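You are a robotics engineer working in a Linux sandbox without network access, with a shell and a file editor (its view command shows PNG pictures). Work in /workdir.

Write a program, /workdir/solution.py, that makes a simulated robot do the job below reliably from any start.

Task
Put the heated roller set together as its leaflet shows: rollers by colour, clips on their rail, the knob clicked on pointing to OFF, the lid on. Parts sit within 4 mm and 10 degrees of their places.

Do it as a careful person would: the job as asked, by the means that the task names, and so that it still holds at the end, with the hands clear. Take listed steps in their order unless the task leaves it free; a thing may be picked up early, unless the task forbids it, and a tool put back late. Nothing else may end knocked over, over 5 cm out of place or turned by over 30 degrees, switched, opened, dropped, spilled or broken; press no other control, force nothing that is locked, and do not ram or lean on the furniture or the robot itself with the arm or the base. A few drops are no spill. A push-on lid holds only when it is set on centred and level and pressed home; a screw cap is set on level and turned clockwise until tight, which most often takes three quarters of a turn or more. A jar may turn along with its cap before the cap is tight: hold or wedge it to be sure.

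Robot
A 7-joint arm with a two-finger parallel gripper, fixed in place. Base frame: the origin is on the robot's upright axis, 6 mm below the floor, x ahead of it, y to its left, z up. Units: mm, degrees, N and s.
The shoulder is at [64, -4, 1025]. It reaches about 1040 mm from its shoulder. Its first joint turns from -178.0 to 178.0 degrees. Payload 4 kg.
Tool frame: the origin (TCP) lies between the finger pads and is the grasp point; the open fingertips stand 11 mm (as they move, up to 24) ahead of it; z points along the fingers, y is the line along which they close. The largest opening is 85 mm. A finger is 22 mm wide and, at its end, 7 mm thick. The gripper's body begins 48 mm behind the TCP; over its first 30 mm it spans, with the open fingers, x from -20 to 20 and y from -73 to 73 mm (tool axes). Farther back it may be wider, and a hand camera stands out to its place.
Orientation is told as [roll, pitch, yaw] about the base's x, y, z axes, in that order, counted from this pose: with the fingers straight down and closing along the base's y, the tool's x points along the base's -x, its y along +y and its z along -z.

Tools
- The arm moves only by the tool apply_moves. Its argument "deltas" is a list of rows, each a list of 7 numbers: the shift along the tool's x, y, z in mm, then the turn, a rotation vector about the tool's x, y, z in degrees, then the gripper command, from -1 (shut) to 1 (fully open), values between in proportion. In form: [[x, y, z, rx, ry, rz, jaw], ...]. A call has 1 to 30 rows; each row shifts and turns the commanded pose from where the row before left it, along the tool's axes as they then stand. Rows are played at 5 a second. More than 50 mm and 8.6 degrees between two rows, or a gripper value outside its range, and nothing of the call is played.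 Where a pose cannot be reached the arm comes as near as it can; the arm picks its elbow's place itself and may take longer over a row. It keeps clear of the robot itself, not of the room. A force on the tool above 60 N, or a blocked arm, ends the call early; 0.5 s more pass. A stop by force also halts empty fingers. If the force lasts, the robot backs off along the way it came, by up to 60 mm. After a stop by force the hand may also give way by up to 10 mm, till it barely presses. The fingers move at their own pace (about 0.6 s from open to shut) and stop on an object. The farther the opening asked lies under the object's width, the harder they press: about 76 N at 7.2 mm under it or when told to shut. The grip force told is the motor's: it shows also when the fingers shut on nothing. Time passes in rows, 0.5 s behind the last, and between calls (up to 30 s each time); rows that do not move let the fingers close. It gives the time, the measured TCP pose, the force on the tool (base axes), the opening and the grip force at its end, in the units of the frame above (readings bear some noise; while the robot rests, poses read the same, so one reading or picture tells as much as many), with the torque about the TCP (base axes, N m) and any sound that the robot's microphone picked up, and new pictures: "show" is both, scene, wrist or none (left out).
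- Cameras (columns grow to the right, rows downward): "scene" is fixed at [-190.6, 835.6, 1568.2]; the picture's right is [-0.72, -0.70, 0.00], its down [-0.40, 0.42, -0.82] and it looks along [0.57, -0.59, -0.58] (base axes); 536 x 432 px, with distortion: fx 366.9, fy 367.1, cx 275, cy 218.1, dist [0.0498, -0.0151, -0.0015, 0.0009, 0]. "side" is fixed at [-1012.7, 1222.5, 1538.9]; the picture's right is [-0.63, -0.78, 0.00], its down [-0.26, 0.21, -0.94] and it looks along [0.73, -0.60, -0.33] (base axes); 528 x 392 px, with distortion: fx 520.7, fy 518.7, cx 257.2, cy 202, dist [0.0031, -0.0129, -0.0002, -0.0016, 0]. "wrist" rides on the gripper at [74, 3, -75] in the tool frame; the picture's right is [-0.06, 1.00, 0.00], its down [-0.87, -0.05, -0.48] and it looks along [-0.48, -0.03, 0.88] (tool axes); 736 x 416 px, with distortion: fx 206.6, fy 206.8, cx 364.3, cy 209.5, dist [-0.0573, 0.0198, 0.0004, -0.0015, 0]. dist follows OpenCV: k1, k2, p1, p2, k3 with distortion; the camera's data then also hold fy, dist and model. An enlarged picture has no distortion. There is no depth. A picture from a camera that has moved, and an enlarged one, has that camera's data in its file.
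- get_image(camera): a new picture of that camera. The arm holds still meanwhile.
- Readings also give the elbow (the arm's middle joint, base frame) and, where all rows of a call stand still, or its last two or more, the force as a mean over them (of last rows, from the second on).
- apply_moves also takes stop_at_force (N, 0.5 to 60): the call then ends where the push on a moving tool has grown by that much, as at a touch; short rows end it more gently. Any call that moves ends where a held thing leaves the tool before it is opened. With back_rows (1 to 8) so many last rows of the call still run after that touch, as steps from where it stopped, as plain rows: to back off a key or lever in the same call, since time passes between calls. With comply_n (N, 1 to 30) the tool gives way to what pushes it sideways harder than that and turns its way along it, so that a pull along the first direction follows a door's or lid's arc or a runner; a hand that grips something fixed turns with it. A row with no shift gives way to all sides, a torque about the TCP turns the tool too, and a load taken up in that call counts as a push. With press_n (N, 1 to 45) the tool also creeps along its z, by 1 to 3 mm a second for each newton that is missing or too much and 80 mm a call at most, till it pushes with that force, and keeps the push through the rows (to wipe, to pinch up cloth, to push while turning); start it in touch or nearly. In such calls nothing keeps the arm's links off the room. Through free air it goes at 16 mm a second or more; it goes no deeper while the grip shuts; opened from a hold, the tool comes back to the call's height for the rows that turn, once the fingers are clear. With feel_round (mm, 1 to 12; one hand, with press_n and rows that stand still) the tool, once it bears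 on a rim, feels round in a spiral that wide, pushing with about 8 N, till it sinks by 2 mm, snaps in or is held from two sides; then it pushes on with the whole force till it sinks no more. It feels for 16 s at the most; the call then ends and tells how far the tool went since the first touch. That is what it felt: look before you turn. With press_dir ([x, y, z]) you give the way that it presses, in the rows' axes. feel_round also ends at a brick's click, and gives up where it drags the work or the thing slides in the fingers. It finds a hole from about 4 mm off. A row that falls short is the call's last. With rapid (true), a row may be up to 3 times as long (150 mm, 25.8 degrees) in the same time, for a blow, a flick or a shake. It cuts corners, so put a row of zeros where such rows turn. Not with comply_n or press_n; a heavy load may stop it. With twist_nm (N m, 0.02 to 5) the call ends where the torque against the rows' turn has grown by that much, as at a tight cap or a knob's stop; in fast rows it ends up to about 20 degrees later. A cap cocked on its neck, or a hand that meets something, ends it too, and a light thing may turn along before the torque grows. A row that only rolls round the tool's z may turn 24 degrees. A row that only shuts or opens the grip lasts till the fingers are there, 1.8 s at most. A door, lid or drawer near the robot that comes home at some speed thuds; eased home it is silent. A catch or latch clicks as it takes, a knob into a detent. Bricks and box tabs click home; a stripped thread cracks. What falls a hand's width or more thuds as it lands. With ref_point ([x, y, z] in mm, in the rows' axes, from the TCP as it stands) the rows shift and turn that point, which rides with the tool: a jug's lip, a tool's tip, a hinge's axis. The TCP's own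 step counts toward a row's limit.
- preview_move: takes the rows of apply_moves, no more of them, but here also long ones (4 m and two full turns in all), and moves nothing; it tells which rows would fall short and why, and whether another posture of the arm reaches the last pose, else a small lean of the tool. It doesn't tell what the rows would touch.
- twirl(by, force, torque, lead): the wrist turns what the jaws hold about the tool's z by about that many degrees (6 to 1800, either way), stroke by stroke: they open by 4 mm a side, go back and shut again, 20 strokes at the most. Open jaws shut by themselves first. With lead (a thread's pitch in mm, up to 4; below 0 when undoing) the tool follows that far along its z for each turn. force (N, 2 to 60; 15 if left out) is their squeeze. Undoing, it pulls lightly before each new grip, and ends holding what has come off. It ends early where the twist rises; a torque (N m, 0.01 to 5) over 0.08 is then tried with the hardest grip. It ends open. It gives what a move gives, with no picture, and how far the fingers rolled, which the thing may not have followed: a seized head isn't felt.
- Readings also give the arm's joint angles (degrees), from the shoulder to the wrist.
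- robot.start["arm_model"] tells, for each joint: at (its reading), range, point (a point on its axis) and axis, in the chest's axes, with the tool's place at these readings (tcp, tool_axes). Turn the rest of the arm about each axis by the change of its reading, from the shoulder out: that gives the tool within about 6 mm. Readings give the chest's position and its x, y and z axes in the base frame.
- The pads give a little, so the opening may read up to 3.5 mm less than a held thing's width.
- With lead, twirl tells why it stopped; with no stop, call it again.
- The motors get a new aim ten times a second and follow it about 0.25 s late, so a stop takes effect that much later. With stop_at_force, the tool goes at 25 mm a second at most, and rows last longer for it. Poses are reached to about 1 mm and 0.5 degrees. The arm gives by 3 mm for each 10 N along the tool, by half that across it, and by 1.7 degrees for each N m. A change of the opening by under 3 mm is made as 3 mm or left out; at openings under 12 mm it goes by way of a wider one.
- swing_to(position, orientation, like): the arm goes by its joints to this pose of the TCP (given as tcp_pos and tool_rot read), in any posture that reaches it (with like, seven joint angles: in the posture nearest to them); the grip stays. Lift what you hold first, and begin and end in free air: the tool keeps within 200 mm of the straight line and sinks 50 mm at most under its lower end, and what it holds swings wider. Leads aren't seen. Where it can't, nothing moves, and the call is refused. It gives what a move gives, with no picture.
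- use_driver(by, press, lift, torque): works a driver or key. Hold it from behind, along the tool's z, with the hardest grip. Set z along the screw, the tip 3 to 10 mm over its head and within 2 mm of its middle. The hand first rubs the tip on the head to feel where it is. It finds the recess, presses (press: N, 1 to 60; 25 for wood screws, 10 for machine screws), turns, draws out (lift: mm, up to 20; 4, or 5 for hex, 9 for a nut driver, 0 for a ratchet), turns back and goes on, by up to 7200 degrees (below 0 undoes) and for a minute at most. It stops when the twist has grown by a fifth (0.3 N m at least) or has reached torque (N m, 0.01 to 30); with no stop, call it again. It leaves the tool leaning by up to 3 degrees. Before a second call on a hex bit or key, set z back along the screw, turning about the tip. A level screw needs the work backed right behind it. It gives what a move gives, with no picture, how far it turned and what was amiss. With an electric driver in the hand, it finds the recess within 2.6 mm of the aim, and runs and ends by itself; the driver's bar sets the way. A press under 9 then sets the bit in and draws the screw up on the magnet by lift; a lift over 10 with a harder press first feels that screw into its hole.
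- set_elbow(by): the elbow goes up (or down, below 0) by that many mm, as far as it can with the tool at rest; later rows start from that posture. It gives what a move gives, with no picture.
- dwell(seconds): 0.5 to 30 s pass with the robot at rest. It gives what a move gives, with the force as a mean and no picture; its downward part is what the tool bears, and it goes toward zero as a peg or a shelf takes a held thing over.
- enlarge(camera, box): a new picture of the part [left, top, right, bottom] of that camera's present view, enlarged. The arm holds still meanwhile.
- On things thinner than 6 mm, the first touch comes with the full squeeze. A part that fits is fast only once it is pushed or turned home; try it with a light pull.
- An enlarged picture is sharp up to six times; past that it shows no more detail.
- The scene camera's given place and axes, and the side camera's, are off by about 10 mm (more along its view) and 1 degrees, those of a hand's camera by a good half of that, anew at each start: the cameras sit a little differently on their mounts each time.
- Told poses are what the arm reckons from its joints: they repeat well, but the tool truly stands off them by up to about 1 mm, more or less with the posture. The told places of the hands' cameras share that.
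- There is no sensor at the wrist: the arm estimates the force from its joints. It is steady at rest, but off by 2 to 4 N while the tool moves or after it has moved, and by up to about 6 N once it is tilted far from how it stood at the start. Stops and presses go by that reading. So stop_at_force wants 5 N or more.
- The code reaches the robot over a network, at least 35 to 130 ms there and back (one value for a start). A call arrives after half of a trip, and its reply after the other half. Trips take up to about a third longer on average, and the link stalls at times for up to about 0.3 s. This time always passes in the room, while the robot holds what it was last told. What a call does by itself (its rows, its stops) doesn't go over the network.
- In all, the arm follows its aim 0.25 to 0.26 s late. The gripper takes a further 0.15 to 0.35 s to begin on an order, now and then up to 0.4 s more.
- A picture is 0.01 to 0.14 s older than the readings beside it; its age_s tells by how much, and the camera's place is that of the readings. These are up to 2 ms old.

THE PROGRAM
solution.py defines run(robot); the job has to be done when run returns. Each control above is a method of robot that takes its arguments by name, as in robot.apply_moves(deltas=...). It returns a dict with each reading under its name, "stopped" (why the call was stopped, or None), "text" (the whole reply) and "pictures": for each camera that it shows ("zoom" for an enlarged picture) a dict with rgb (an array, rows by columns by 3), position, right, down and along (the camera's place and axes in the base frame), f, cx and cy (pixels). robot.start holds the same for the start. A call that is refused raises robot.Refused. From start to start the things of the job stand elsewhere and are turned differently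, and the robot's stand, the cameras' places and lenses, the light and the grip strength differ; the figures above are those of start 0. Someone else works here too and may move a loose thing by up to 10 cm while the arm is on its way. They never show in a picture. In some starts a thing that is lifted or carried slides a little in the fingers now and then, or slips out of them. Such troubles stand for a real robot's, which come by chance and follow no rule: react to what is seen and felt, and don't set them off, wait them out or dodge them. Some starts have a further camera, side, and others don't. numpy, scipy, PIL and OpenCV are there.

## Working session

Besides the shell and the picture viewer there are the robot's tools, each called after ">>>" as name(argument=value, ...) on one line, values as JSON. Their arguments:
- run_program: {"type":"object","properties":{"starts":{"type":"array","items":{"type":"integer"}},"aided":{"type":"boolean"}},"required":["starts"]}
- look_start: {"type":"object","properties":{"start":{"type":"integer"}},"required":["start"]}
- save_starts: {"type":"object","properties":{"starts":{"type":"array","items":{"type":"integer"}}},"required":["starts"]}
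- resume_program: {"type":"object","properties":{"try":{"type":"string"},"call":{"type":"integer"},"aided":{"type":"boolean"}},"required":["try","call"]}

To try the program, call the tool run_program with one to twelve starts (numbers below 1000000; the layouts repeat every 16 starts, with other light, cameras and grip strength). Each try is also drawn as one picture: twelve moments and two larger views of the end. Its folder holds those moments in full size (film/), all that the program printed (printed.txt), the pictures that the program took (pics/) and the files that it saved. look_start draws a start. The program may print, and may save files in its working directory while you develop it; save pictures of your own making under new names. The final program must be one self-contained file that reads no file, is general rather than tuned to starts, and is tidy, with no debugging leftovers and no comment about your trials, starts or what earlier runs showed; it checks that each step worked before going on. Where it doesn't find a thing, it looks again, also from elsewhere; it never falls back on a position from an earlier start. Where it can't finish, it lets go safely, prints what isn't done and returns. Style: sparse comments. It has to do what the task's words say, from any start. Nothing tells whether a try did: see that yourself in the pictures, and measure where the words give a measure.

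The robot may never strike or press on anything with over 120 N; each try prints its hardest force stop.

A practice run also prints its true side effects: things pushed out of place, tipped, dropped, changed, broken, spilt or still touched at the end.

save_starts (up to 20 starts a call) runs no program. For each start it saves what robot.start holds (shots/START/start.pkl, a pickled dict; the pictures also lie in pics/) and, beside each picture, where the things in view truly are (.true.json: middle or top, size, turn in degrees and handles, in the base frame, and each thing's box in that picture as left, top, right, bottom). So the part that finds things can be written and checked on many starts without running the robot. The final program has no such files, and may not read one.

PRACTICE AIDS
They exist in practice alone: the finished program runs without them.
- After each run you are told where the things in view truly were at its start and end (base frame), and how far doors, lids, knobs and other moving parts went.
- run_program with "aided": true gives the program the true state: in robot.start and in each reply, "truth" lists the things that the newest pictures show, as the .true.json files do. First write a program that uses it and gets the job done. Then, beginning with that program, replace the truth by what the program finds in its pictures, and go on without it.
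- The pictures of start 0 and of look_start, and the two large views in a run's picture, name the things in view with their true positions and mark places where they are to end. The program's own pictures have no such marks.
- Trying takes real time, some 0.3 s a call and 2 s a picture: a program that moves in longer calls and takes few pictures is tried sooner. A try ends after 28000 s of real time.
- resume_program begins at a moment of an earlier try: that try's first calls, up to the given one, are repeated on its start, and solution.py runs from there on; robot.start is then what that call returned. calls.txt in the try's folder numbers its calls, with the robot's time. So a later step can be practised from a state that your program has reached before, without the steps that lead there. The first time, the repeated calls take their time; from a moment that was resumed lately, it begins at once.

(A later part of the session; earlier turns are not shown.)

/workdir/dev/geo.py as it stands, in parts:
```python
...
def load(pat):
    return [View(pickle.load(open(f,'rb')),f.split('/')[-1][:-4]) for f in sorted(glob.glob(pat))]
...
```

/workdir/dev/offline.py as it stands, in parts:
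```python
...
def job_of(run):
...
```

```bash
cd /workdir && cat src/c_vision.py
```

```text
# ---------------------------------------------------------------- vision

Fit = namedtuple('Fit', 'pose support')
Edges = namedtuple('Edges', 'points normals tangents cues')

# How far a fit may stray from its guess: three shifts (mm) and three turns (degrees).
FREE = (30, 30, 30, 10, 10, 10)
STANDING = (10, 10, 0.3, 0.02, 0.02, 20)
UPRIGHT = (10, 10, 1.5, 0.02, 0.02, 20)
SEATED = (5, 5, 0.5, 0.5, 0.5, 10)
GROUNDED = (5, 5, 0.02, 0.02, 0.02, 10)
GRIPPED = (0.3, 2, 0.02, 0.02, 0.02, 0.02)
SLID = (5, 0.5, 5, 0.2, 10, 1)


class View:
    """A picture with its camera. mount corrects the camera's told pose."""

    def __init__(self, picture, mount=np.eye(4), blockers=()):
        self.rgb = np.asarray(picture['rgb'], np.float32)
        self.size = np.array(self.rgb.shape[1::-1])
        self.focal = np.array([picture['f'], picture.get('fy', picture['f'])], float)
        self.centre = np.array([picture['cx'], picture['cy']], float)
        self.distortion = picture.get('dist')
        axes = np.array([picture['right'], picture['down'], picture['along']], float).T
        self.told = frame(Rotation.from_matrix(axes).as_matrix(), picture['position'])
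        self.pose = self.told @ mount
        self.eye = self.pose[:3, 3]
        self.blockers, self.gradients = list(blockers), {}
        self.clear = ~self.covered(self.blockers, 4)
        smooth = cv2.GaussianBlur(self.rgb, (0, 0), sigmaX=0.7, sigmaY=1.4)
        self.grain = float(np.quantile(norm(smooth[:, 2:] - smooth[:, :-2], axis=2), 0.4)) / 2

    def depth(self, points):
        return (np.asarray(points) - self.eye) @ self.pose[:3, 2]

    def project(self, points):
        local = (np.asarray(points) - self.eye) @ self.pose[:3, :3]
        flat = local[..., :2] / np.maximum(local[..., 2:], 1.0)
        if self.distortion is not None:
            k1, k2, p1, p2, k3 = self.distortion
            r2 = np.minimum((flat ** 2).sum(-1, keepdims=True), 9.0)
            skew = np.array([p2, p1])
            flat = flat * (1 + r2 * (k1 + r2 * (k2 + r2 * k3)) + 2 * (flat @ skew)[..., None]) + r2 * skew
        return flat * self.focal + self.centre

    def inside(self, pixels, margin=5):
        return ((pixels >= margin) & (pixels < self.size - 1 - margin)).all(-1)

    def sample(self, pixels):
        pixels = np.clip(pixels, -10, 1e4).astype(np.float32)
        return cv2.remap(self.rgb, pixels[..., 0], pixels[..., 1], cv2.INTER_LINEAR, borderMode=cv2.BORDER_REPLICATE)

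    def gradient(self, blur):
        if blur not in self.gradients:
            logs = cv2.GaussianBlur(np.log(self.rgb + 10), (0, 0), blur)
            self.gradients[blur] = np.stack([cv2.Sobel(logs, -1, 1, 0), cv2.Sobel(logs, -1, 0, 1)], 2) * (blur / 8)
            self.gradients[blur][~self.clear] = 0
        return self.gradients[blur]

    def covered(self, models, margin=0):
        """Which pixels these models (pairs of shapes and pose) take up."""
        mask = np.zeros(self.rgb.shape[:2], np.uint8)
        for shapes, pose in models:
            for shape in shapes:
                outline = cv2.convexHull(self.project(carry(pose, shape.points)).clip(-3e4, 3e4).astype(np.int32))
                cv2.fillConvexPoly(mask, outline, 1)
        return cv2.dilate(mask, np.ones((2 * margin + 1,) * 2, np.uint8)) > 0

    def blocked(self, points, blockers):
        hidden = np.zeros(len(points), bool)
        for shapes, pose in [*self.blockers, *blockers]:
            eye, local = carry(inv(pose), self.eye), carry(inv(pose), points)
            for shape in (s for s in shapes if s.opaque):
                hidden |= shape.hides(eye, local)
        return hidden

    def lookup(self, mask, points):
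        pixels = self.project(points)
        inside = self.inside(pixels, 0)
        pixels = np.rint(pixels * inside[..., None]).astype(int)
        return mask[pixels[..., 1], pixels[..., 0]] & inside

    def plan(self, middle, span, step):
        """The picture redrawn on the level plane through middle: places, log colours, and which are in view."""
        places = grid(span, step) + middle
        places = places.reshape(round(len(places) ** 0.5), -1, 3)
        return places, np.log(self.sample(self.project(places)) + 10), self.lookup(self.clear, places)

    def colour_share(self, logs, hue):
        """From 0 to 1: how clearly log colours have this hue, against the picture's own grey."""
        def chroma(values):
            return (values[..., 0] - values[..., 1]) + 1j * (values[..., 2] - values[..., 1])
        small = self.rgb[::4, ::4]
        seen, grey = chroma(np.log(small[small.mean(-1) >= 0.6 * small.mean()] + 10)), 0
        for width in (0.2, 0.15, 0.1, 0.1):
            grey = np.average(seen, weights=np.exp(-abs((seen - grey) / width) ** 2) + 1e-12)
        colour = chroma(logs) - grey * min(1, 0.15 / (abs(grey) + 1e-9))
        off = abs(wrap(np.angle(colour, deg=True) - hue))
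        return np.clip((abs(colour) - 0.15) / 0.2, 0, 1) * np.clip((24 - off) / 12, 0, 1)


def visible_edges(view, shapes, pose, blockers=(), spacing=5.0):
    """Points along the outlines that the camera can see, in the model's own frame."""
    if isinstance(shapes, Edges):
        return shapes
    eye = carry(inv(pose), view.eye)
    pieces, owners = [np.zeros((0, 12))], [np.zeros(0, int)]
    for index, shape in enumerate(shapes):
        local = carry(inv(view.pose) @ pose, shape.points)
        if shape.cue is None or local[:, 2].min() < 15:
            continue
        flat = (local[:, :2] / local[:, 2:] * view.focal).astype(np.float32)
        first = cv2.convexHull(flat, returnPoints=False)[:, 0]
        second = np.roll(first, -1)
        lengths = norm(flat[second] - flat[first], axis=1)
        ends = np.r_[0, np.cumsum(lengths)]
        stations = np.arange(spacing / 2, min(ends[-1], 8000), spacing)
        side = np.searchsorted(ends, stations) - 1
        a, b = shape.points[first[side]], shape.points[second[side]]
        normals = unit(np.cross(a - eye, b - eye))
        normals *= np.sign(((a - shape.middle) * normals).sum(1, keepdims=True))
        points = a + (b - a) * ((stations - ends[side]) / lengths[side])[:, None] + shape.rounding * normals
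        piece = np.hstack([points, normals, unit(b - a), np.tile(shape.cue, (len(a), 1))])
        pieces.append(piece[view.inside(view.project(carry(pose, points)))])
        owners.append(np.full(len(pieces[-1]), index))
    table, owners = np.vstack(pieces), np.tile(np.concatenate(owners), 2)
    probes = np.vstack([table[:, :3] + 0.5 * table[:, 3:6], table[:, :3] - 0.5 * table[:, 3:6]])
    hidden = np.zeros(len(probes), bool)
    behind = eye + 2 * (probes[:len(table)] - eye)
    inner = np.zeros(len(table), bool)
    for index, shape in enumerate(shapes):
        if shape.opaque:
            hidden |= shape.hides(eye, probes) & (owners != index)
            inner |= shape.hides(eye, behind)
    # In front of the thing itself an edge may be lighter or darker, and it shows no change of hue.
    inner &= np.array([shape.opaque for shape in shapes])[owners[:len(table)]]
    hidden[:len(table)] |= inner & (np.ptp(table[:, 9:], axis=1) > 0.5)
    table[inner, 9:] = EITHER
    hidden |= view.blocked(carry(pose, probes), blockers)
    return Edges(*np.hsplit(table[~hidden.reshape(2, -1).any(0)], 4))


def edge_pixels(view, edges, pose):
    """Where edges lie in the picture, and their outward directions there."""
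    pixels = view.project(carry(pose, edges.points))
    along = unit(view.project(carry(pose, edges.points + 0.1 * edges.tangents)) - pixels)
    outward = view.project(carry(pose, edges.points + 0.1 * edges.normals)) - pixels
    return pixels, unit(outward - along * (outward * along).sum(1, keepdims=True))


def match_edges(view, edges, pose, reach):
    """For each model edge the best picture edge within reach pixels: its place, direction, and whether there is one."""
    pixels, outward = edge_pixels(view, edges, pose)
    steps = np.arange(-reach - 3, reach + 3.1, 0.5)
    lines = pixels[:, None] + steps[:, None] * outward[:, None]
    along = (outward[:, ::-1] * (1, -1))[:, None]
    profiles = np.mean([view.sample(lines + offset * along) for offset in (-2, -1, 0, 1, 2)], 0)
    slope = 2 * ndimage.gaussian_filter1d(profiles, 1.6, axis=1, order=1)
    relative = slope / (ndimage.gaussian_filter1d(profiles, 3, axis=1) + 12)
    contrast = np.where(edges.cues.any(1)[:, None], -(relative * edges.cues[:, None]).sum(2), norm(relative, axis=2) / 2)
    strength = norm(slope, axis=2)
    peaks = (strength >= np.roll(strength, 1, 1)) & (strength > np.roll(strength, -1, 1)) & (abs(steps) <= reach)
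    peaks &= strength > 2.5 * view.grain
    merit = np.sqrt(np.where(peaks & (contrast > 0.015), contrast, 0)) * np.exp(-0.7 * (steps / reach) ** 2)
    each, best = np.arange(len(pixels)), merit.argmax(1).clip(1, len(steps) - 2)
    before, peak, after = (strength[each, best + k] for k in (-1, 0, 1))
    offsets = steps[best] + np.clip(0.25 * (before - after) / np.minimum(before - 2 * peak + after, -1e-6), -0.5, 0.5)
    return pixels + offsets[:, None] * outward, outward, merit[each, best] > 0


def refine(views, shapes, guess, freedom=STANDING, blockers=(), reaches=(7, 4, 2.5), axes=np.eye(3)):
    """Fits a model's pose to one view or several. Its support is the share of its visible edges that they bear out."""
    views = [views] if isinstance(views, View) else views
    middles = shapes.points if isinstance(shapes, Edges) else [shape.middle for shape in shapes]
    pivot = frame(axes, carry(guess, np.mean(middles, 0)))
    local = inv(pivot) @ guess
    prior, change, support = np.diag(1 / np.square(freedom, dtype=float)), np.zeros(6), 0.0

    def moved(by):
        return pivot @ shift(*by[:3]) @ turn(*by[3:]) @ local

    for reach in reaches:
        seen = [(view, visible_edges(view, shapes, moved(change), blockers, 4.0)) for view in views]
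        if min(len(edges.points) for _, edges in seen) < 12:
            return Fit(guess, 0.0)
        matches = [match_edges(view, edges, moved(change), reach) for view, edges in seen]
        targets, outward, found = map(np.concatenate, zip(*matches))

        def misses(by):
            pixels = np.vstack([view.project(carry(moved(by), edges.points)) for view, edges in seen])
            return ((pixels - targets) * outward).sum(1)

        slopes = np.stack([misses(change + nudge) - misses(change) for nudge in 0.01 * np.eye(6)], 1) / 0.01
        for tolerance in np.geomspace(reach / 2, max(reach / 6, 0.5), 5):
            miss = misses(change)
            weighted = slopes.T * (0.25 * found / (1 + (miss / tolerance) ** 2) ** 2)
            change = change - np.linalg.solve(weighted @ slopes + prior, weighted @ miss + prior @ change)
        support = float(np.mean(found & (abs(misses(change)) < 1.2)))
    return Fit(moved(change), support)


def imprint(view, shapes, pose, blockers=()):
    """The model's edges that a picture shows, each moved to just where it is seen. They serve as a model in turn."""
    edges = visible_edges(view, shapes, pose, (), 4.0)
    hidden = view.blocked(carry(pose, edges.points), blockers)
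    targets, outward, found = match_edges(view, edges, pose, 3)
    pixels, nudged = (view.project(carry(pose, edges.points + step * edges.normals)) for step in (0, 1))
    offsets = ((targets - pixels) * outward).sum(1) / ((nudged - pixels) * outward).sum(1)
    edges = edges._replace(points=edges.points + (offsets * ~hidden)[:, None] * edges.normals, cues=0 * edges.cues)
    return Edges(*(column[found | hidden] for column in edges))


def agreement(view, shapes, pose, offsets, blur, blockers):
    """For each offset of a pose, from -1 to 1, how well the picture's gradients follow the model's outlines."""
    edges = visible_edges(view, shapes, pose, blockers, max(4.0, 1.5 * blur))
    if len(edges.points) < 12:
        return np.zeros(len(offsets))
    edges = Edges(*(column[::1 + len(column) // 200] for column in edges))
    pixels = view.project(carry(pose, edges.points) + offsets[:, None])
    inside = view.inside(pixels, 0)
    pixels = np.rint(pixels * inside[..., None]).astype(int)
    signed = edges.cues.any(1)
    cues = np.where(signed[:, None], edges.cues, LIGHT).astype(np.float32)
    slope = np.einsum('opdc,pc->opd', view.gradient(blur)[pixels[..., 1], pixels[..., 0]], cues)
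    across, steepness = -(slope * edge_pixels(view, edges, pose)[1]).sum(2), norm(slope, axis=2)
    return (inside * np.where(signed, across, 2 * abs(across) - steepness) / (steepness + 0.03)).mean(1)


def search(views, shapes, poses, offsets, step, blockers=(), keep=3):
    """Tries each pose at each offset (step mm apart) against one view or several; gives the best few."""
    views, results = [views] if isinstance(views, View) else views, []
    blurs = [round(max(1.0, 0.5 * step * view.focal[0] / max(view.depth(poses[0][:3, 3]), 50)), 1) for view in views]
    for pose in poses:
        scores = np.mean([agreement(view, shapes, pose, offsets, blur, blockers) for view, blur in zip(views, blurs)], 0)
        results.append(Fit(shift(*offsets[scores.argmax()]) @ pose, float(scores.max())))
    return sorted(results, key=lambda fit: -fit.support)[:keep]


def best_fit(fits):
    return max(fits, key=lambda fit: fit.support, default=Fit(np.eye(4), 0.0))


def locate(views, shapes, guess, span, step, yaws, freedom=STANDING, blockers=()):
    """Seeks a model within span of a guess and at these further yaws, from coarse to fine."""
    fits = []
    nudges = np.arange(-1, 2) * (yaws[1] - yaws[0]) / 3
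    for rough in search(views, shapes, [spun(guess, yaw) for yaw in yaws], grid(span, step), step, blockers):
        poses = [spun(rough.pose, yaw) for yaw in nudges]
        for close in search(views, shapes, poses, grid(1.3 * step, step / 3), step / 3, blockers, 1):
            fits.append(refine(views, shapes, close.pose, freedom, blockers))
        if best_fit(fits).support > 0.85:
            break
    return best_fit(fits)


def summits(image, apart, count):
    rows, columns = np.nonzero((image == ndimage.maximum_filter(image, apart)) & (image > 0))
    order = np.argsort(-image[rows, columns])[:count]
    return rows[order], columns[order]


def find_rings(view, shapes, middle, span):
    """The pose that an empty heater of nominal size would need to show this pattern of rings."""
    places, logs, inside = view.plan(middle, span, 1.0)
    spots = np.array([[complex(x, row.y) for x in POST_X] for row in ROWS])
    radii = norm(grid(32, 1), axis=1).reshape(65, 65)
    guesses = []
    for zoom in np.geomspace(0.6, 1.35, 11):
        answers = []
        for row in ROWS:
            off = radii - zoom * (row.radius - 0.3)
            narrow, wide = np.exp(-(off / 2) ** 2), np.exp(-(off / 5) ** 2)
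            answer = cv2.filter2D(logs @ np.float32(row.cue), -1, narrow / narrow.sum() - wide / wide.sum())
            answers.append(answer * inside)
        rows, columns = summits(answers[1], 15, 14)
        peaks = columns + 1j * rows
        answers = np.sqrt(ndimage.maximum_filter(np.array(answers), (1, 3, 3)).clip(0))
        for a in peaks:
            for b in peaks:
                for i, j in ((0, 1), (1, 2), (2, 3), (0, 2), (1, 3), (0, 3)):
                    factor = (b - a) / (POST_X[j] - POST_X[i])
                    if abs(abs(factor) / zoom - 1) < 0.06:
                        seen = a + factor * (spots - POST_X[i])
                        r, c = (np.rint(v).astype(int).clip(0, len(places) - 1) for v in (seen.imag, seen.real))
                        guesses.append((answers[np.arange(3)[:, None], r, c].mean(), a - factor * POST_X[i], factor))
    fits = []
    for _, origin, factor in sorted(guesses, key=lambda guess: -guess[0])[:3]:
        place = places[0, 0] + (origin.real, origin.imag, 0)
        guess = shift(*(view.eye + (place - view.eye) / abs(factor))) @ turn(z=np.angle(factor, deg=True))
        fits.append(refine(view, shapes, guess, FREE, reaches=(6, 4, 3, 2.5)))
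    return best_fit(fits)


def calibrate(sightings):
    """Camera mount, heater pose and size of the set from views with their nominal heater poses; also each view's misfit."""
    marks = np.vstack([rectangle(0, DECK_Y, 0, 100, 75), rectangle(0, 0, POST_Z / 2, 50, 40)])

    def unpack(x):
        return shift(*x[:3]) @ turn(*x[3:6]), shift(*x[6:9]) @ turn(z=x[9]), x[10]

    def misses(x):
        mount, heater, size = unpack(x)
        return np.array([(carry(inv(view.told @ mount) @ heater, size * marks)
                          - size * carry(inv(view.pose) @ pose, marks)) * (1, 1, 0.4) for view, pose in sightings])

    def residuals(x):
        return np.r_[misses(x).ravel() / 0.5, x[:6] / (4, 4, 9, 0.6, 0.6, 0.6), (x[10] - 0.93) / 0.1]

    first = sightings[0][1]
    x = least_squares(residuals, np.r_[np.zeros(6), first[:3, 3], bearing(first[:, 0]), 1.0], x_scale='jac').x
    return (*unpack(x), norm(misses(x), axis=2).mean(1))


def coloured_patch(view, height):
    """Roughly where purple and pink lie close together, or None."""
    places, logs, inside = view.plan(np.array([0, 0, height]), 1000, 4.0)
    purple, pink = (ndimage.gaussian_filter(view.colour_share(logs, row.hue) * inside, 12) for row in ROWS[:2])
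    both = np.sqrt(purple * pink)
    return places[np.unravel_index(both.argmax(), both.shape)] if both.max() > 0.01 else None


def find_parts(view, kind, floor, span, blockers=()):
    """Upright parts of one kind within span of a place on their floor, found by the figures on their tops."""
    places, logs, inside = view.plan(floor + (0, 0, kind.height), span, 0.8)
    logs = cv2.GaussianBlur(logs, (0, 0), 1.0)
    inside = ndimage.binary_erosion(inside & ~view.lookup(view.covered(blockers), places), iterations=2)
    sinks = []
    for figure in kind.top:
        slope = np.array(np.gradient(logs @ np.float32(figure.cue)))
        field = inside * slope / (norm(slope, axis=0) + 0.03)
        sinks.append(-np.gradient(field[0], axis=0) - np.gradient(field[1], axis=1))
    yaws, scores = range(0, kind.period, 10), []
    for yaw in yaws:
        answers = []
        for figure, sink in zip(kind.top, sinks):
            outline = carry(turn(z=yaw), figure.points)[:, :2].astype(np.float32) / 0.8
            fine = cv2.fillConvexPoly(np.zeros((255, 255), np.float32), np.rint(5 * outline + 127).astype(np.int32), 1.0)
            kernel = cv2.resize(fine, (51, 51), interpolation=cv2.INTER_AREA) / cv2.arcLength(outline, True)
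            answers.append(cv2.filter2D(sink, -1, kernel).clip(0))
        scores.append(np.sqrt(np.prod(answers, 0)))
    scores, found = np.array(scores), []
    for row, column in zip(*summits(scores.max(0) - 0.42, 15, len(kind.seats) + 4)):
        guess = shift(*places[row, column, :2], floor[2]) @ turn(z=yaws[scores[:, row, column].argmax()])
        if all(apart(guess, other.pose) > 1.3 * kind.radius for other in found):
            others = [*blockers, *((kind.shapes, fit.pose) for fit in found)]
            fit = refine(view, kind.shapes, guess, UPRIGHT, others, (4, 3, 2.5))
            support = (fit.support + scores[:, row, column].max()) / 2
            if support > 0.62:
                found.append(Fit(fit.pose, support))
    return sorted(found, key=lambda fit: -fit.support)


def spot_strays(view, kind, middle, span, ground):
    """Places within span of middle that show the outline of such a part. ground tells the height under any places."""
    poses, guesses, places = tumbles(kind, 30), [], []
    for tile in grid(span - 20, 40) + middle:
        tile[2] = ground(tile) + kind.hull.middle[2] - kind.height / 4
        guesses += search(view, [kind.hull], [shift(*tile) @ pose for pose in poses], grid(20, 4), 4, keep=1)
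    for guess in sorted(guesses, key=lambda guess: norm(guess.pose[:2, 3] - middle[:2]) / 1500 - guess.support):
        place = carry(guess.pose, kind.hull.middle)
        if guess.support > 0.45 and all(norm(place[:2] - other[:2]) > 30 for other in places):
            places.append(place)
            note('  spot', place, guess.support) if len(places) < 8 else None
    return places


def fit_stray(views, kind, middle, blockers):
    """The pose of a part that lies near middle, any way up, from several views: by its hull first, then by its details."""
    coarse = [kind.hull, *(shape for shape in kind.core if not shape.opaque)]
    offsets = np.vstack([grid(16, 4) + (0, 0, height) for height in range(-40, 56, 8)])
    poses = [shift(*middle) @ pose for pose in tumbles(kind, 30)]
    middle = carry(search(views, coarse, poses, offsets, 4, keep=1)[0].pose, kind.hull.middle)
    poses = [shift(*middle) @ pose for pose in tumbles(kind, 15)]
    guesses = search(views, coarse, poses, grid(6, 3, np.eye(3)), 3, keep=len(poses) // 12)
    guesses = [search(views, kind.core, [guess.pose], grid(3.6, 1.2, np.eye(3)), 1.2, blockers)[0] for guess in guesses]
    fits = [refine(views, kind.core, guess.pose, FREE, blockers, (10, 7, 5, 4, 2.5))
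            for guess in sorted(guesses, key=lambda guess: -guess.support)[:12]]
    inner = np.vstack([kind.hull.middle + share * (kind.hull.points - kind.hull.middle) for share in (0.3, 0.8)])
    fit = best_fit([fit for fit in fits if tilt(fit.pose) < 5 or clearances([carry(fit.pose, inner)], blockers) > -1])
    if kind.name == 'lid':
        return refine(views, kind.shapes, fit.pose, FREE, (), (14, 10, 7, 4, 2.5)) if fit.support > 0.6 else fit
    if tilt(fit.pose) > 5 or not fit.support:
        return fit
    yaws = range(0, kind.period, 10) if kind.round else [bearing(fit.pose[:, 0])]
    return best_fit([refine(views, kind.shapes, shift(*fit.pose[:3, 3]) @ turn(z=yaw), UPRIGHT, blockers) for yaw in yaws])
```

```bash
cd /workdir && cat src/d_arm.py dev/tail.py dev/inject.py dev/digest.py dev/events.py dev/show.py dev/offline.py
```

```text
# ---------------------------------------------------------------- the arm

class Arm:
    """Moves to absolute tool poses and takes hand camera pictures."""

    def __init__(self, robot):
        self.robot, self.reading = robot, robot.start
        self.aim, self.opening, self.sound = self.tool, 85.0, ''
        self.mount = np.eye(4)
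        self.lens = robot.start['pictures']['wrist']
        self.told_camera = inv(self.tool) @ View(self.lens).told
        model = robot.start['arm_model']
        joints = np.array(model['point']) + robot.start['chest position']
        self.shoulder = np.r_[joints[0, :2], joints[1, 2]]
        self.links = norm(joints[3] - joints[1]), norm(joints[5] - joints[3])
        self.hand = norm(np.subtract(model['tcp'], model['point'][5]))

    @property
    def tool(self):
        axes = Rotation.from_euler('xyz', self.reading['tool_rot'], degrees=True).as_matrix()
        return frame(axes, self.reading['tcp_pos']) @ DOWN

    @property
    def width(self):
        return self.reading['grip_width']

    @property
    def holding(self):
        return self.reading['grip_force'] > 8 and self.width > self.opening + 1

    @property
    def contorted(self):
        return abs(self.reading['joint angles'][6] - self.split(self.tool)[0]) > 65

    def easy_yaw(self, place):
        """The yaw that puts the last joint in the middle of its range."""
        return bearing(place[:2] - self.shoulder[:2]) - 180

    def wrist(self, pose):
        return pose[:3, 3] - self.hand * pose[:3, 2]

    def split(self, pose):
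        """A tool orientation as its yaw from the easy one and the lean that remains."""
        axes = pose @ DOWN
        yaw = bearing((axes[0, 0] + axes[1, 1], axes[1, 0] - axes[0, 1]))
        return wrap(yaw - self.easy_yaw(self.wrist(pose))), turn_vector(turn(z=-yaw) @ axes)

    def slack(self, pose):
        """How far a pose keeps within the arm's reach (mm) and the wrist's ranges (degrees): the least of these."""
        span = self.wrist(pose) - self.shoulder
        upper, lower = self.links
        bend = np.arccos(np.clip((lower ** 2 + span @ span - upper ** 2) / (2 * lower * norm(span)), -1, 1))
        slope = np.arctan2(span[2], norm(span[:2])) - bend
        forearm = np.r_[unit(span[:2]) * np.cos(slope), np.sin(slope)]
        flexion = np.degrees(np.arccos(np.clip(forearm @ pose[:3, 2], -1, 1)))
        sideways = abs(np.linalg.det([unit(span[:2]), pose[:2, 2]]))
        return min(upper + lower - 12 - norm(span), norm(span) - 262, 108 - flexion, 20 + flexion,
                   135 - abs(self.split(pose)[0]), 200 * (0.87 - sideways))

    def path(self, start, goal, pace, eased):
        """Poses up to pace mm apart. The wrist turns the way round that its last joint allows."""
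        (twist0, lean0), (twist1, lean1) = self.split(start), self.split(goal)
        easy = self.easy_yaw(self.wrist(start))
        sweep = wrap(self.easy_yaw(self.wrist(goal)) - easy) + twist1 - twist0
        count = max(norm((goal - start)[:3, 3]) / pace, np.hypot(sweep, norm(lean1 - lean0)) / 7.5)
        strides = np.r_[0.4, np.ones(int(count + 0.2)), 0.4] if eased else np.ones(int(count) + 1)
        return [self.in_reach(shift(*(start + t * (goal - start))[:3, 3]) @ turn(z=easy + twist0 + t * sweep)
                              @ turn(*(lean0 + t * (lean1 - lean0))) @ DOWN) for t in np.cumsum(strides) / strides.sum()]

    def in_reach(self, pose):
        """The pose, shifted level into the arm's reach."""
        span = self.wrist(pose) - self.shoulder
        near, far = np.sqrt(np.maximum(np.square([255, sum(self.links) - 6]) - span[2] ** 2, 0))
        return shift(*unit(span[:2]) * np.clip(norm(span[:2]), near, far) - span[:2]) @ pose

    def play(self, steps, **options):
        jaw = float(np.clip(self.opening / 42.5 - 1, -1, 1))
        rows = [[*map(float, step[:3, 3]), *map(float, turn_vector(step)), jaw] for step in steps]
        self.reading = self.robot.apply_moves(deltas=rows, show='none', **options)
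        self.sound = str(self.reading.get('heard') or self.sound)

    def move(self, *goals, pace=45.0, touch=None, rest=0):
        """Goes to each goal in turn; False if a push of touch newtons stopped it first."""
        poses = [self.aim]
        for goal in goals:
            poses += [*self.path(poses[-1], goal, pace, not touch), self.in_reach(goal)]
        poses = poses[:-1] + poses[-1:] * rest
        for first in range(0, len(poses) - 1, 30):
            leg = poses[first:first + 31]
            self.play([inv(a) @ b for a, b in zip(leg, leg[1:])], **({'stop_at_force': touch} if touch else {}))
            self.aim, stopped = leg[-1], self.reading['stopped']
            if touch and stopped and 'as was asked' in stopped:
                way = unit((leg[-1] - leg[0])[:3, 3])
                self.aim = shift(*way * (way @ (self.tool - self.aim)[:3, 3])) @ self.aim
                return False
            if stopped or 'out of reach' in self.reading['text']:
                self.aim = self.tool
                raise Trouble(stopped) if stopped else OutOfReach('a pose was out of reach')
        if rest and not touch:
            error = inv(self.aim) @ self.tool
            share = 1.0 if norm(error[:3, 3]) > 2.5 or norm(turn_vector(error)) > 1.5 else 0.2
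            note('RESYNC', error) if share == 1 else None
            self.aim = self.aim @ shift(*share * error[:3, 3]) @ turn(*share * turn_vector(error))
        return True

    def ease(self):
        """Takes the push off what the tool bears on."""
        if self.tool[2, 3] > self.aim[2, 3] + 2.5:
            self.move(shift(z=self.tool[2, 3] - self.aim[2, 3] - 0.5) @ self.aim, pace=6)

    def grip(self, opening):
        self.opening = opening
        self.play([np.eye(4)] * 3)

    def rise(self, height):
        """Goes up to this height, even if the tool cannot quite keep its orientation."""
        if height > self.aim[2, 3] + 1:
            try:
                self.move(raised(self.aim, height), pace=30)
            except OutOfReach:
                if self.tool[2, 3] < height - 25:
                    raise

    def unfold(self, toward, height):
        """Takes up the elbow-up posture, facing a place."""
        yaw = self.easy_yaw(toward)
        like = [wrap(yaw + 180), 20, 0, 90, 0, 70, 0]
        self.rise(height)
        for radius, lift in ((430, 0), (480, 60), (380, 120), (520, 160)):
            place = np.r_[self.shoulder[:2] + radius * unit(toward[:2] - self.shoulder[:2]), height + lift]
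            try:
                self.reading = self.robot.swing_to(position=place.tolist(), orientation=[0, 0, wrap(yaw)], like=like)
            except self.robot.Refused:
                continue
            self.aim = self.tool if self.reading['stopped'] else hand_pose(place, yaw)
            return
        raise Trouble('the arm could not take up its working posture')

    def travel(self, goal, height):
        """Goes to the goal, crossing at no less than this height; from an awkward posture it unfolds first."""
        for again in (False, True):
            if again or self.contorted:
                note('EVENT unfold', again, self.reading['joint angles'])
                self.unfold(goal[:3, 3], height + 140)
            try:
                return self.move(*(raised(pose, height) for pose in (self.aim, goal) if pose[2, 3] < height - 1), goal, rest=2)
            except OutOfReach:
                if again:
                    raise

    def viewpoint(self, target, distance, twist=0.0, lean=15.0):
        """A tool pose within reach from which the camera sees the target clear of the fingers."""
        sight = self.told_camera[:3, 3] + distance * turn(y=-17)[:3, 2]
        poses = [hand_pose(target, self.easy_yaw(target) + twist * 0.98 ** abs(more), lean + more) @ shift(*-sight)
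                 for more in sorted(range(-24, 45, 4), key=abs)]
        return self.in_reach(max(poses, key=lambda pose: min(self.slack(pose), 5)))

    def look(self, points):
        """An enlarged picture that takes in these points."""
        camera = self.tool @ self.told_camera
        wide = View(dict(self.lens, position=camera[:3, 3], right=camera[:3, 0], down=camera[:3, 1],
                         along=camera[:3, 2]), self.mount)
        pixels = wide.project(points).clip(0, wide.size)
        half = np.maximum(np.ptp(pixels, axis=0), wide.size[1] / 6) / 2
        middle = np.clip((pixels.min(0) + pixels.max(0)) / 2, half, wide.size - half)
        box = [int(round(v)) for v in (*(middle - half), *(middle + half))]
        picture = self.robot.enlarge(camera='wrist', box=box)['pictures']['zoom']
        return View(picture, self.mount, [(finger_shapes(self.width), self.tool)])




_run = run


def run(robot):
    import pickle, time
    log = []

    def slim(r):
        r = dict(r)
        r['pictures'] = {c: {k: v for k, v in p.items() if k != 'rgb'} for c, p in (r.get('pictures') or {}).items()}
        return r

    class Tap:
        start, Refused = robot.start, robot.Refused

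        def __getattr__(self, name):
            def call(**kw):
                try:
                    r = getattr(robot, name)(**kw)
                except robot.Refused as e:
                    log.append((name, kw, str(e)))
                    note('REFUSED', name, e)
                    raise
                log.append((name, kw, slim(r)))
                N[0] += 1
                extra = [l for l in r['text'].split('\n') if not l.startswith(('clock', 'tcp_pos', 'tool_rot', 'wrist_f', 'torque', 'grip_', 'joint', 'elbow', 'chest', 'mean force', 'joints'))]
                if extra and name != 'enlarge':
                    note('  !', name, r.get('tcp_pos'), r.get('wrist_force'), r.get('grip_width'), [e[:170] for e in extra])
                return r
            return call
    t0 = time.time()
    fits = []
    globals()['_refine'] = refine

    def spy(view, shapes, guess, freedom=STANDING, *a, **k):
        import sys
        fit = _refine(view, shapes, guess, freedom, *a, **k)
        who = sys._getframe(1).f_code.co_name
        if who not in ('locate', 'find_rings', '<genexpr>', '<listcomp>') and not isinstance(shapes, Edges):
            fits.append((N[0], who, len(shapes), shapes[0].extent, guess, fit.pose, fit.support))
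        return fit
    globals()['refine'] = spy
    init = Job.__init__
    jobs = []

    def keep(self, robot):
        jobs.append(self)
        init(self, robot)
    Job.__init__ = keep
    try:
        _run(Tap())
    finally:
        note('real', round(time.time() - t0), 'cpu', round(time.process_time()))
        pickle.dump((jobs[0].arm.mount, jobs[0].heater, jobs[0].size), open('cal.pkl', 'wb'))
        pickle.dump(fits, open('fits.pkl', 'wb'))
        pickle.dump((slim(robot.start), log), open('log.pkl', 'wb'))


N = [0]


STATES = []


def note(*a):
    if a[0] == 'STATE':
        import pickle
        job, kind = a[1:3]
        STATES.append(dict(call=N[0], kind=kind.name, what=a[3], place=a[4], heater=job.heater, tray=job.tray, loose=dict(job.loose), placed=[(k.name, s) for k, s in job.placed]))
        return pickle.dump(STATES, open('states.pkl', 'wb'))

    def f(v):
        if isinstance(v, np.ndarray) and v.shape == (4, 4):
            return f'<{v[0, 3]:.1f} {v[1, 3]:.1f} {v[2, 3]:.1f} | ' + ' '.join(f'{x:.1f}' for x in turn_vector(v)) + '>'
        if isinstance(v, np.ndarray):
            return str(v.round(2).tolist())
        return f'{v:.2f}' if isinstance(v, (float, np.floating)) else str(v)
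    with open('notes.txt', 'a') as h:
        h.write(f'[{N[0]}] ' + ' '.join(f(v) for v in a) + '\n')


LATE = 0.0


def _inject():
    odds = {'clip': 0.3, 'knob': 0.5, 'lid': 0.4}
    state = {'rng': None, 'armed': False, 'dropped': False}
    pick, play, fit = Job.pick, Arm.play, Job.fit

    def pick2(self, kind, plan):
        if state['rng'] is None:
            state['rng'] = np.random.default_rng(int(np.asarray(self.pictures['wrist']['rgb']).sum()))
        pick(self, kind, plan)
        state.setdefault('late', state['rng'].random() < LATE)
        state['armed'] = plan.final and not state['dropped'] and state['rng'].random() < odds.get(kind.name, 0.3) and state['late'] == (kind.name in odds)
        state['name'] = kind.name

    def play2(self, steps, **options):
        if not state['armed']:
            return play(self, steps, **options)
        state['armed'], state['dropped'] = False, True
        cut = int(state['rng'].integers(1, len(steps)))
        jaw = lambda opening: float(np.clip(opening / 42.5 - 1, -1, 1))
        rows = [[*map(float, s[:3, 3]), *map(float, turn_vector(s)), jaw(self.opening + 16 * (i >= cut - 1))] for i, s in enumerate([*steps[:cut], np.eye(4), np.eye(4)])]
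        self.reading = self.robot.apply_moves(deltas=rows, show='none')
        play(self, [np.eye(4)] * 3)
        note('EVENT INJECTED drop', state['name'], cut, len(steps))
        self.reading = dict(self.reading, stopped='injected drop')

    def fit2(self, kind, seat):
        state['dropped'] = False
        if kind.name == 'clip' and not state['late']:
            raise Trouble('test over')
        try:
            fit(self, kind, seat)
        except Trouble as trouble:
            note('EVENT GAVE UP', trouble)
            raise
        if state['dropped']:
            note('EVENT RECOVERED')
    Job.pick, Arm.play, Job.fit = pick2, play2, fit2


_inject()
import re,sys,glob,numpy as np
# one-paragraph digest per run folder
def num(l): return [float(x) for x in re.findall(r'-?\d+\.?\d*',l.split(']',1)[1])]
for a in sys.argv[1:]:
  for run in sorted(glob.glob(f'/workdir/runs/{a}*' if '_' not in a else '/workdir/runs/'+a.replace('_','_start')),key=lambda r:int(r.split('start')[-1].split('_')[0])):
    L=open(run+'/notes.txt').read().split('\n'); g=lambda k:[l for l in L if k in l]
    ref=np.array([num(l) for l in g('] reference')]); ih=np.array([num(l) for l in g('] in hand')]); en=np.array([num(l) for l in g('] entered')])
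    try: pr=open(run+'/printed.txt').read().strip()[:150]
    except: pr=''
    print('==',run.split('/')[-1],'checks',len(g('CHECK')),g('] real')[0] if g('] real') else '','|',pr)
    if len(en): print(f'   ref x {ref[:,0].min():.1f}..{ref[:,0].max():.1f} y {ref[:,1].mean():.1f}+-{ref[:,1].std():.1f} sup>={ref[:,6].min():.2f}; still>={ih[:,6].min():.2f} gain<={(ih[:,7]-ih[:,6]).max():.2f} travel<={ih[:,8].max():.1f}; entry err max {np.hypot(en[:,0],en[:,1]).max():.1f}')
    for i,l in enumerate(L):
        if 'SLID' in l: print('  ',L[i-1][:150])
        if 'TROUBLE' in l or 'inserted False' in l or 'REFUSED' in l or 'RESYNC' in l or ('heard' in l and 'snap' not in l) or 'EVENT' in l: print('  ',l[:150])
        elif '  !' in l and 'as much as was asked' not in l and 'snap' not in l: print('  ',l[:250])
        elif 'CHECK' in l and num(l)[6]<0.5: print('  ',l[:100])
import sys,re
for a in sys.argv[1:]:
    a,*rg=a.split(':'); lo,hi=(map(int,rg[0].split('-')) if rg else (0,99999))
    print('==',a)
    for l in open('/workdir/runs/'+a.replace('_','_start')+'/notes.txt'):
        if not lo<=int(l[1:l.index(']')])<=hi: continue
        if re.search(r'EVENT strays.* \d+ standing$',l.strip()): continue
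        if re.search('EVENT|TROUBLE|plan False|REFUSED',l):
            l=l.replace('EVENT ','').replace('.0,',',').replace('.0]',']').replace(' roller','')
            if 'plan False' in l: l=re.sub(r'<[^>]*>','',l)
            print(l.strip()[:170])
exec(open('/workdir/dev/lib.py').read())
# show.py cols scale run:call[,call] ...
cols,scale=int(sys.argv[1]),float(sys.argv[2]); ims=[]
for a in sys.argv[3:]:
    run,calls=a.split(':'); run='/workdir/runs/'+run.replace('_','_start')
    mount,heater,s=pickle.load(open(run+'/cal.pkl','rb')); fits=pickle.load(open(run+'/fits.pkl','rb'))
    M=[k.shapes for k in make_kinds(s)]+[scaled(heater_shapes(),s),scaled(tray_shapes(),s)]
    for c in calls.split(','):
        raw=c.endswith('r'); c=int(c.rstrip('r'))
        v=view_at(run,c); im=canvas(v,scale)
        for call,who,n,ext,guess,pose,sup in fits:
            if call==c and not raw:
                sh=min(M,key=lambda m:abs(m[0].extent-ext)+abs(len(m)-n))
                draw(im,v,sh,pose,k=scale)
        cv2.putText(im,f'{a.split(":")[0]}:{c}',(4,14),0,0.5,(0,255,255),1); ims.append(im)
mont(ims,cols,'/tmp/m.png')
exec(open('/workdir/dev/lib.py').read())
def note(*a):
    print(' '.join(fmt(v) if isinstance(v,np.ndarray) and v.shape==(4,4) else f'{v:.2f}' if isinstance(v,(float,np.floating)) else str(v) for v in a))
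def job_of(run):
    class R: pass
    start,log=pickle.load(open(run+'/log.pkl','rb'))
    start['pictures']['wrist']['rgb']=np.zeros((416,736,3))
    r=R(); r.start=start; job=Job(r)
    job.arm.mount,job.heater,job.size=pickle.load(open(run+'/cal.pkl','rb'))
    s=job.size; job.kinds=make_kinds(s); job.heater_model,job.tray_model=scaled(heater_shapes(),s),scaled(tray_shapes(),s)
    job.body=scaled([Shape(cuboid(0, -27, 126, 117, TABLE_Z, PANEL_Z)),Shape(cuboid(0, DECK_Y, 113.3, 88.6, PANEL_Z, 0))], s)
    fits=pickle.load(open(run+'/fits.pkl','rb'))
    job.tray=[f for f in fits if f[1]=='find_in_tray'][0][4]
    return job,[l for l in log if isinstance(l[2],dict)]
```

```bash
cd /workdir && python3 dev/events.py 015_18 | cut -c1-150; ls runs/015_start18; grep -n "plan False" runs/015_start18/notes.txt | tail -8 | cut -c1-200
```

```text
== 015_18
[42] INJECTED drop purple 9 15
[42] TROUBLE injected drop <111.8 46.9 124.6 | -70.4 -165.4 -0.1> 26.00
[61] stray purple [207, -501, -671] 0 0.00
[65] stray purple [195, -3, -23] 89 0.85
[65] plan False  2.10 -99.00 -99.00 -inf
[65] plan False  1.50 5.00 5.00 5.50
[74] set down <-0.9 0.4 0.3 | 0.3 0.0 -0.0> [2.6, -1.1, 0] [40.2, 52.8, -1.6, 99.3, 2.8, 27.9, -44]
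[90] stray purple [178, 24, -23] 91 0.81
[90] plan False  3.10 2.73 -99.00 -inf
[90] plan False  1.50 5.00 5.00 5.50
[99] set down <-0.7 0.5 -0.2 | 0.1 0.1 0.0> [-0.1, -0.2, 5.7] [42.2, 52.7, 1.5, 99.4, -2.8, 28, -38.9]
[116] stray purple [178, 24, -23] 89 0.85
[116] plan False  3.10 -0.17 -99.00 -inf
[116] plan False  1.70 4.68 5.00 4.91
[126] set down <-0.5 0.6 0.1 | 0.0 -0.2 0.3> [0.5, 0.7, 0.1] [2.3, 64, -41.3, 100.9, 36.1, 29.1, 63.2]
[142] stray purple [180, 23, -23] 90 0.75
[142] plan False  1.10 1.19 5.00 1.33
[142] plan False  1.30 5.00 5.00 5.70
[145] TROUBLE the fingers met something beside the purple <146.3 26.5 12.2 | 162.6 -5.0 74.1> 39.60
[160] stray purple [180, 24, -22] 89 0.78
[160] plan False  1.10 0.06 4.98 -0.04
[160] plan False  1.90 5.00 5.00 5.10
[164] TROUBLE the fingers met something beside the purple <145.9 25.5 11.0 | 162.6 -5.7 73.2> 39.60
[179] stray purple [180, 24, -22] 91 0.91
[179] plan False  1.10 0.03 5.00 -0.06
[179] plan False  1.30 5.00 5.00 5.70
[182] TROUBLE the fingers met something beside the purple <146.7 26.3 12.6 | 162.3 -5.5 74.5> 39.60
[197] stray purple [180, 24, -22] 91 0.66
[197] plan False  1.10 0.05 5.00 -0.04
[197] plan False  1.30 5.00 5.00 5.70
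[200] TROUBLE the fingers met something beside the purple <146.0 26.0 13.1 | 162.2 -5.2 74.3> 39.60
[215] stray purple [180, 24, -22] 90 0.88
[215] plan False  1.10 0.00 4.83 -0.13
[215] plan False  1.30 5.00 5.00 5.70
[218] TROUBLE the fingers met something beside the purple <146.1 26.3 13.0 | 162.0 -5.8 74.3> 39.60
[233] stray purple [180, 23, -23] 90 0.95
[233] plan False  1.10 0.00 4.67 -0.16
[233] plan False  1.30 5.00 5.00 5.70
[236] TROUBLE the fingers met something beside the purple <145.3 25.6 15.2 | 161.8 -5.3 75.3> 39.60
[237] GAVE UP the purple could not be seated
cal.pkl
calls.txt
film
film.png
fits.pkl
log.pkl
notes.txt
pics
printed.txt
solution.py
states.pkl
159:[179] plan False <10.4 -0.0 60.1 | -169.1 0.0 61.6> 1.10 0.03 5.00 -0.06 <178.9 50.3 -37.3 | 0.0 0.0 -4.1>
160:[179] plan False <-15.9 0.0 41.7 | 137.9 -0.0 115.7> 1.30 5.00 5.00 5.70 <200.8 9.0 -21.5 | -107.9 33.1 107.9>
178:[197] plan False <10.4 -0.0 60.1 | -169.1 0.0 61.6> 1.10 0.05 5.00 -0.04 <298.2 50.1 -37.3 | 0.0 0.0 -34.1>
179:[197] plan False <-15.9 0.0 41.7 | 137.9 -0.0 115.7> 1.30 5.00 5.00 5.70 <200.8 9.0 -21.5 | -107.9 33.1 107.9>
197:[215] plan False <10.4 -0.0 60.1 | -169.1 0.0 61.6> 1.10 0.00 4.83 -0.13 <298.2 36.8 -37.3 | -0.0 -0.0 -154.1>
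198:[215] plan False <-15.9 0.0 41.7 | 137.9 -0.0 115.7> 1.30 5.00 5.00 5.70 <200.8 9.0 -21.5 | -107.9 33.1 107.9>
216:[233] plan False <10.4 -0.0 60.1 | -169.1 0.0 61.6> 1.10 0.00 4.67 -0.16 <192.2 37.1 -37.3 | 0.0 0.0 175.9>
217:[233] plan False <-15.9 0.0 41.7 | 137.9 -0.0 115.7> 1.30 5.00 5.00 5.70 <200.8 9.0 -21.5 | -107.9 33.1 107.9>
```

```bash
cd /workdir && ls runs/015_start18/pics | tr '\n' ' ' | cut -c1-1500; python3 dev/show.py 3 0.6 015_18:65r,90r,116r,142r,144r,233r
```

```text
000_scene.json 000_scene.png 000_side.json 000_side.png 000_wrist.json 000_wrist.png 005_zoom.json 005_zoom.png 008_zoom.json 008_zoom.png 010_zoom.json 010_zoom.png 013_zoom.json 013_zoom.png 015_zoom.json 015_zoom.png 018_zoom.json 018_zoom.png 020_zoom.json 020_zoom.png 023_zoom.json 023_zoom.png 025_zoom.json 025_zoom.png 029_zoom.json 029_zoom.png 033_zoom.json 033_zoom.png 041_zoom.json 041_zoom.png 044_zoom.json 044_zoom.png 047_zoom.json 047_zoom.png 050_zoom.json 050_zoom.png 055_zoom.json 055_zoom.png 058_zoom.json 058_zoom.png 060_zoom.json 060_zoom.png 063_zoom.json 063_zoom.png 065_zoom.json 065_zoom.png 068_zoom.json 068_zoom.png 070_zoom.json 070_zoom.png 073_zoom.json 073_zoom.png 076_zoom.json 076_zoom.png 078_zoom.json 078_zoom.png 081_zoom.json 081_zoom.png 083_zoom.json 083_zoom.png 086_zoom.json 086_zoom.png 089_zoom.json 089_zoom.png 099_zoom.json 099_zoom.png 101_zoom.json 101_zoom.png 103_zoom.json 103_zoom.png 106_zoom.json 106_zoom.png 108_zoom.json 108_zoom.png 111_zoom.json 111_zoom.png 113_zoom.json 113_zoom.png 116_zoom.json 116_zoom.png 119_zoom.json 119_zoom.png 129_zoom.json 129_zoom.png 132_zoom.json 132_zoom.png 134_zoom.json 134_zoom.png 136_zoom.json 136_zoom.png 138_zoom.json 138_zoom.png 141_zoom.json 141_zoom.png 143_zoom.json 143_zoom.png 146_zoom.json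 146_zoom.png 149_zoom.json 149_zoom.png 159_zoom.json 159_zoom.png 161_zoom.json 161_zoom.png 163_zoom.json 163_zoom.png 166_zoom.json 166_zoom.png 168_zoom.json 168_zoom.png 170_zoom.js
```

View /tmp/m.png

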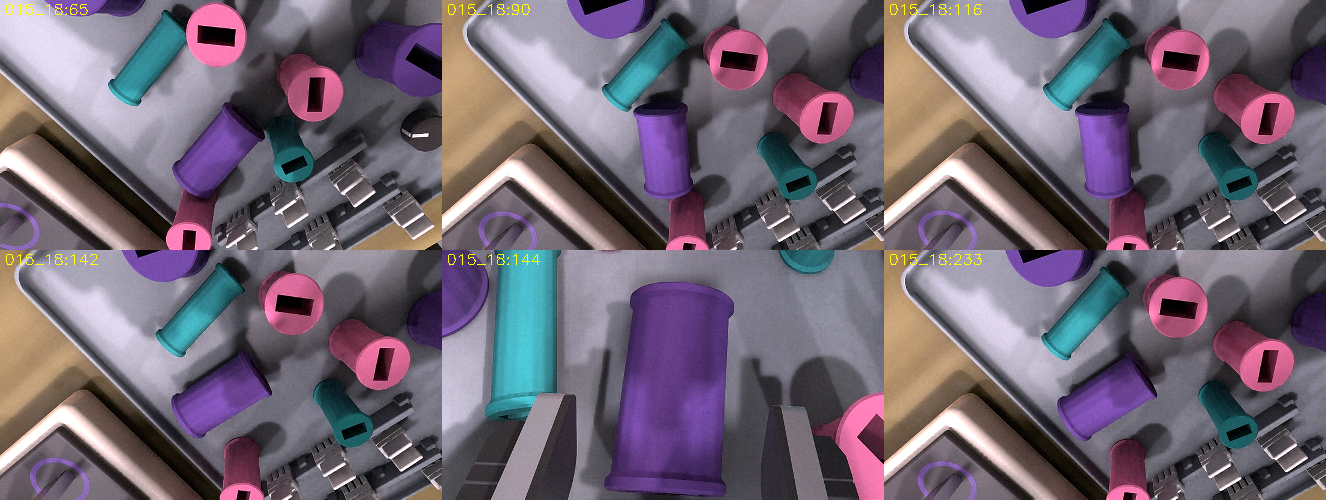

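```bash
cd /workdir && grep -nE "^\[(12[7-9]|13[0-9]|14[0-9])\]" runs/015_start18/notes.txt | cut -c1-220; cat > /tmp/t.py <<'E'
exec(open('/workdir/dev/offline.py').read())
run='/workdir/runs/015_start18'
job,log=job_of(run)
S=pickle.load(open(run+'/states.pkl','rb'))
for s in S:
    if s['call'] in (142,233):
        for k,v in s['loose'].items(): print(s['call'],k,[(inv(s['heater'])@p)[:3,3].round().tolist() for p in v])
E
python3 /tmp/t.py
```

```text
108:[130] found purple roller 0.92 0.91
109:[130] found pink roller 0.87 0.86 0.85 0.82
110:[130] found teal roller 0.92 0.91 0.90
111:[130] tray <-0.8 -0.2 -0.0 | -0.0 0.0 0.1> 0.71
112:[132] found clip 0.88 0.85 0.81 0.81 0.79 0.76
113:[132] tray <-0.8 -0.6 -0.0 | -0.0 0.0 0.1> 0.62
114:[134] found knob 0.80
115:[134] tray <1.5 -0.6 -0.0 | 0.0 0.0 0.1> 0.63
116:[136] lid <-257.1 -55.3 -41.3 | 0.0 -0.0 -167.9> 0.95
117:[138]   spot [417.54, 316.44, 673.05] 0.82
118:[138]   spot [381.54, 408.44, 710.34] 0.47
119:[138]   spot [353.54, 456.44, 710.34] 0.51
120:[142] EVENT stray purple roller [180.0, 23.0, -23.0] 90 0.75
121:[142] plan False <10.4 -0.0 60.1 | -169.1 0.0 61.6> 1.10 1.19 5.00 1.33 <298.2 36.8 -37.3 | 0.0 0.0 175.9>
122:[142] plan False <-15.9 0.0 41.7 | 137.9 -0.0 115.7> 1.30 5.00 5.00 5.70 <200.8 9.0 -21.5 | -107.9 33.1 107.9>
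123:[144] hover <-0.7 -0.5 -0.1 | -0.8 0.0 -0.0> 0.85
124:[144] grounded <1.5 -0.7 0.7 | -0.8 0.0 -0.0> 0.60
125:[145]   ! apply_moves [402.7, 346.0, 709.3] [0.6, -1.8, 1.3] 39.60 ["stopped in row 7: the force on the tool changed by as much as was asked; the commanded pose now lies on the row's line, as far along as the tool go
126:[145] TROUBLE the fingers met something beside the purple roller <146.3 26.5 12.2 | 162.6 -5.0 74.1> 39.60
127:[148] found purple roller 0.91 0.91
128:[148] found pink roller 0.88 0.86 0.86 0.82
129:[148] found teal roller 0.93 0.93 0.92
130:[148] tray <0.0 -0.5 0.2 | 0.0 -0.0 0.1> 0.65
142 purple roller [[214.0, 101.0, -37.0], [308.0, -20.0, -37.0]]
142 pink roller [[321.0, 102.0, -37.0], [242.0, 47.0, -37.0], [261.0, -0.0, -37.0], [159.0, -23.0, -37.0]]
142 teal roller [[344.0, 61.0, -37.0], [232.0, -23.0, -37.0], [274.0, 87.0, -37.0]]
142 clip [[248.0, -70.0, -37.0], [209.0, -56.0, -36.0], [170.0, -56.0, -36.0], [264.0, -116.0, -37.0], [209.0, -99.0, -36.0], [176.0, -109.0, -37.0]]
142 knob [[303.0, -78.0, -37.0]]
142 lid [[-257.0, -55.0, -41.0]]
233 purple roller [[213.0, 101.0, -37.0], [307.0, -20.0, -37.0]]
233 pink roller [[321.0, 102.0, -37.0], [159.0, -24.0, -37.0], [242.0, 47.0, -37.0], [260.0, -1.0, -37.0]]
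233 teal roller [[232.0, -23.0, -37.0], [274.0, 86.0, -37.0], [344.0, 61.0, -37.0]]
233 clip [[248.0, -71.0, -37.0], [209.0, -57.0, -36.0], [170.0, -57.0, -36.0], [264.0, -117.0, -37.0], [209.0, -99.0, -36.0], [176.0, -109.0, -37.0]]
233 knob [[303.0, -79.0, -37.0]]
233 lid [[-257.0, -56.0, -41.0]]
```

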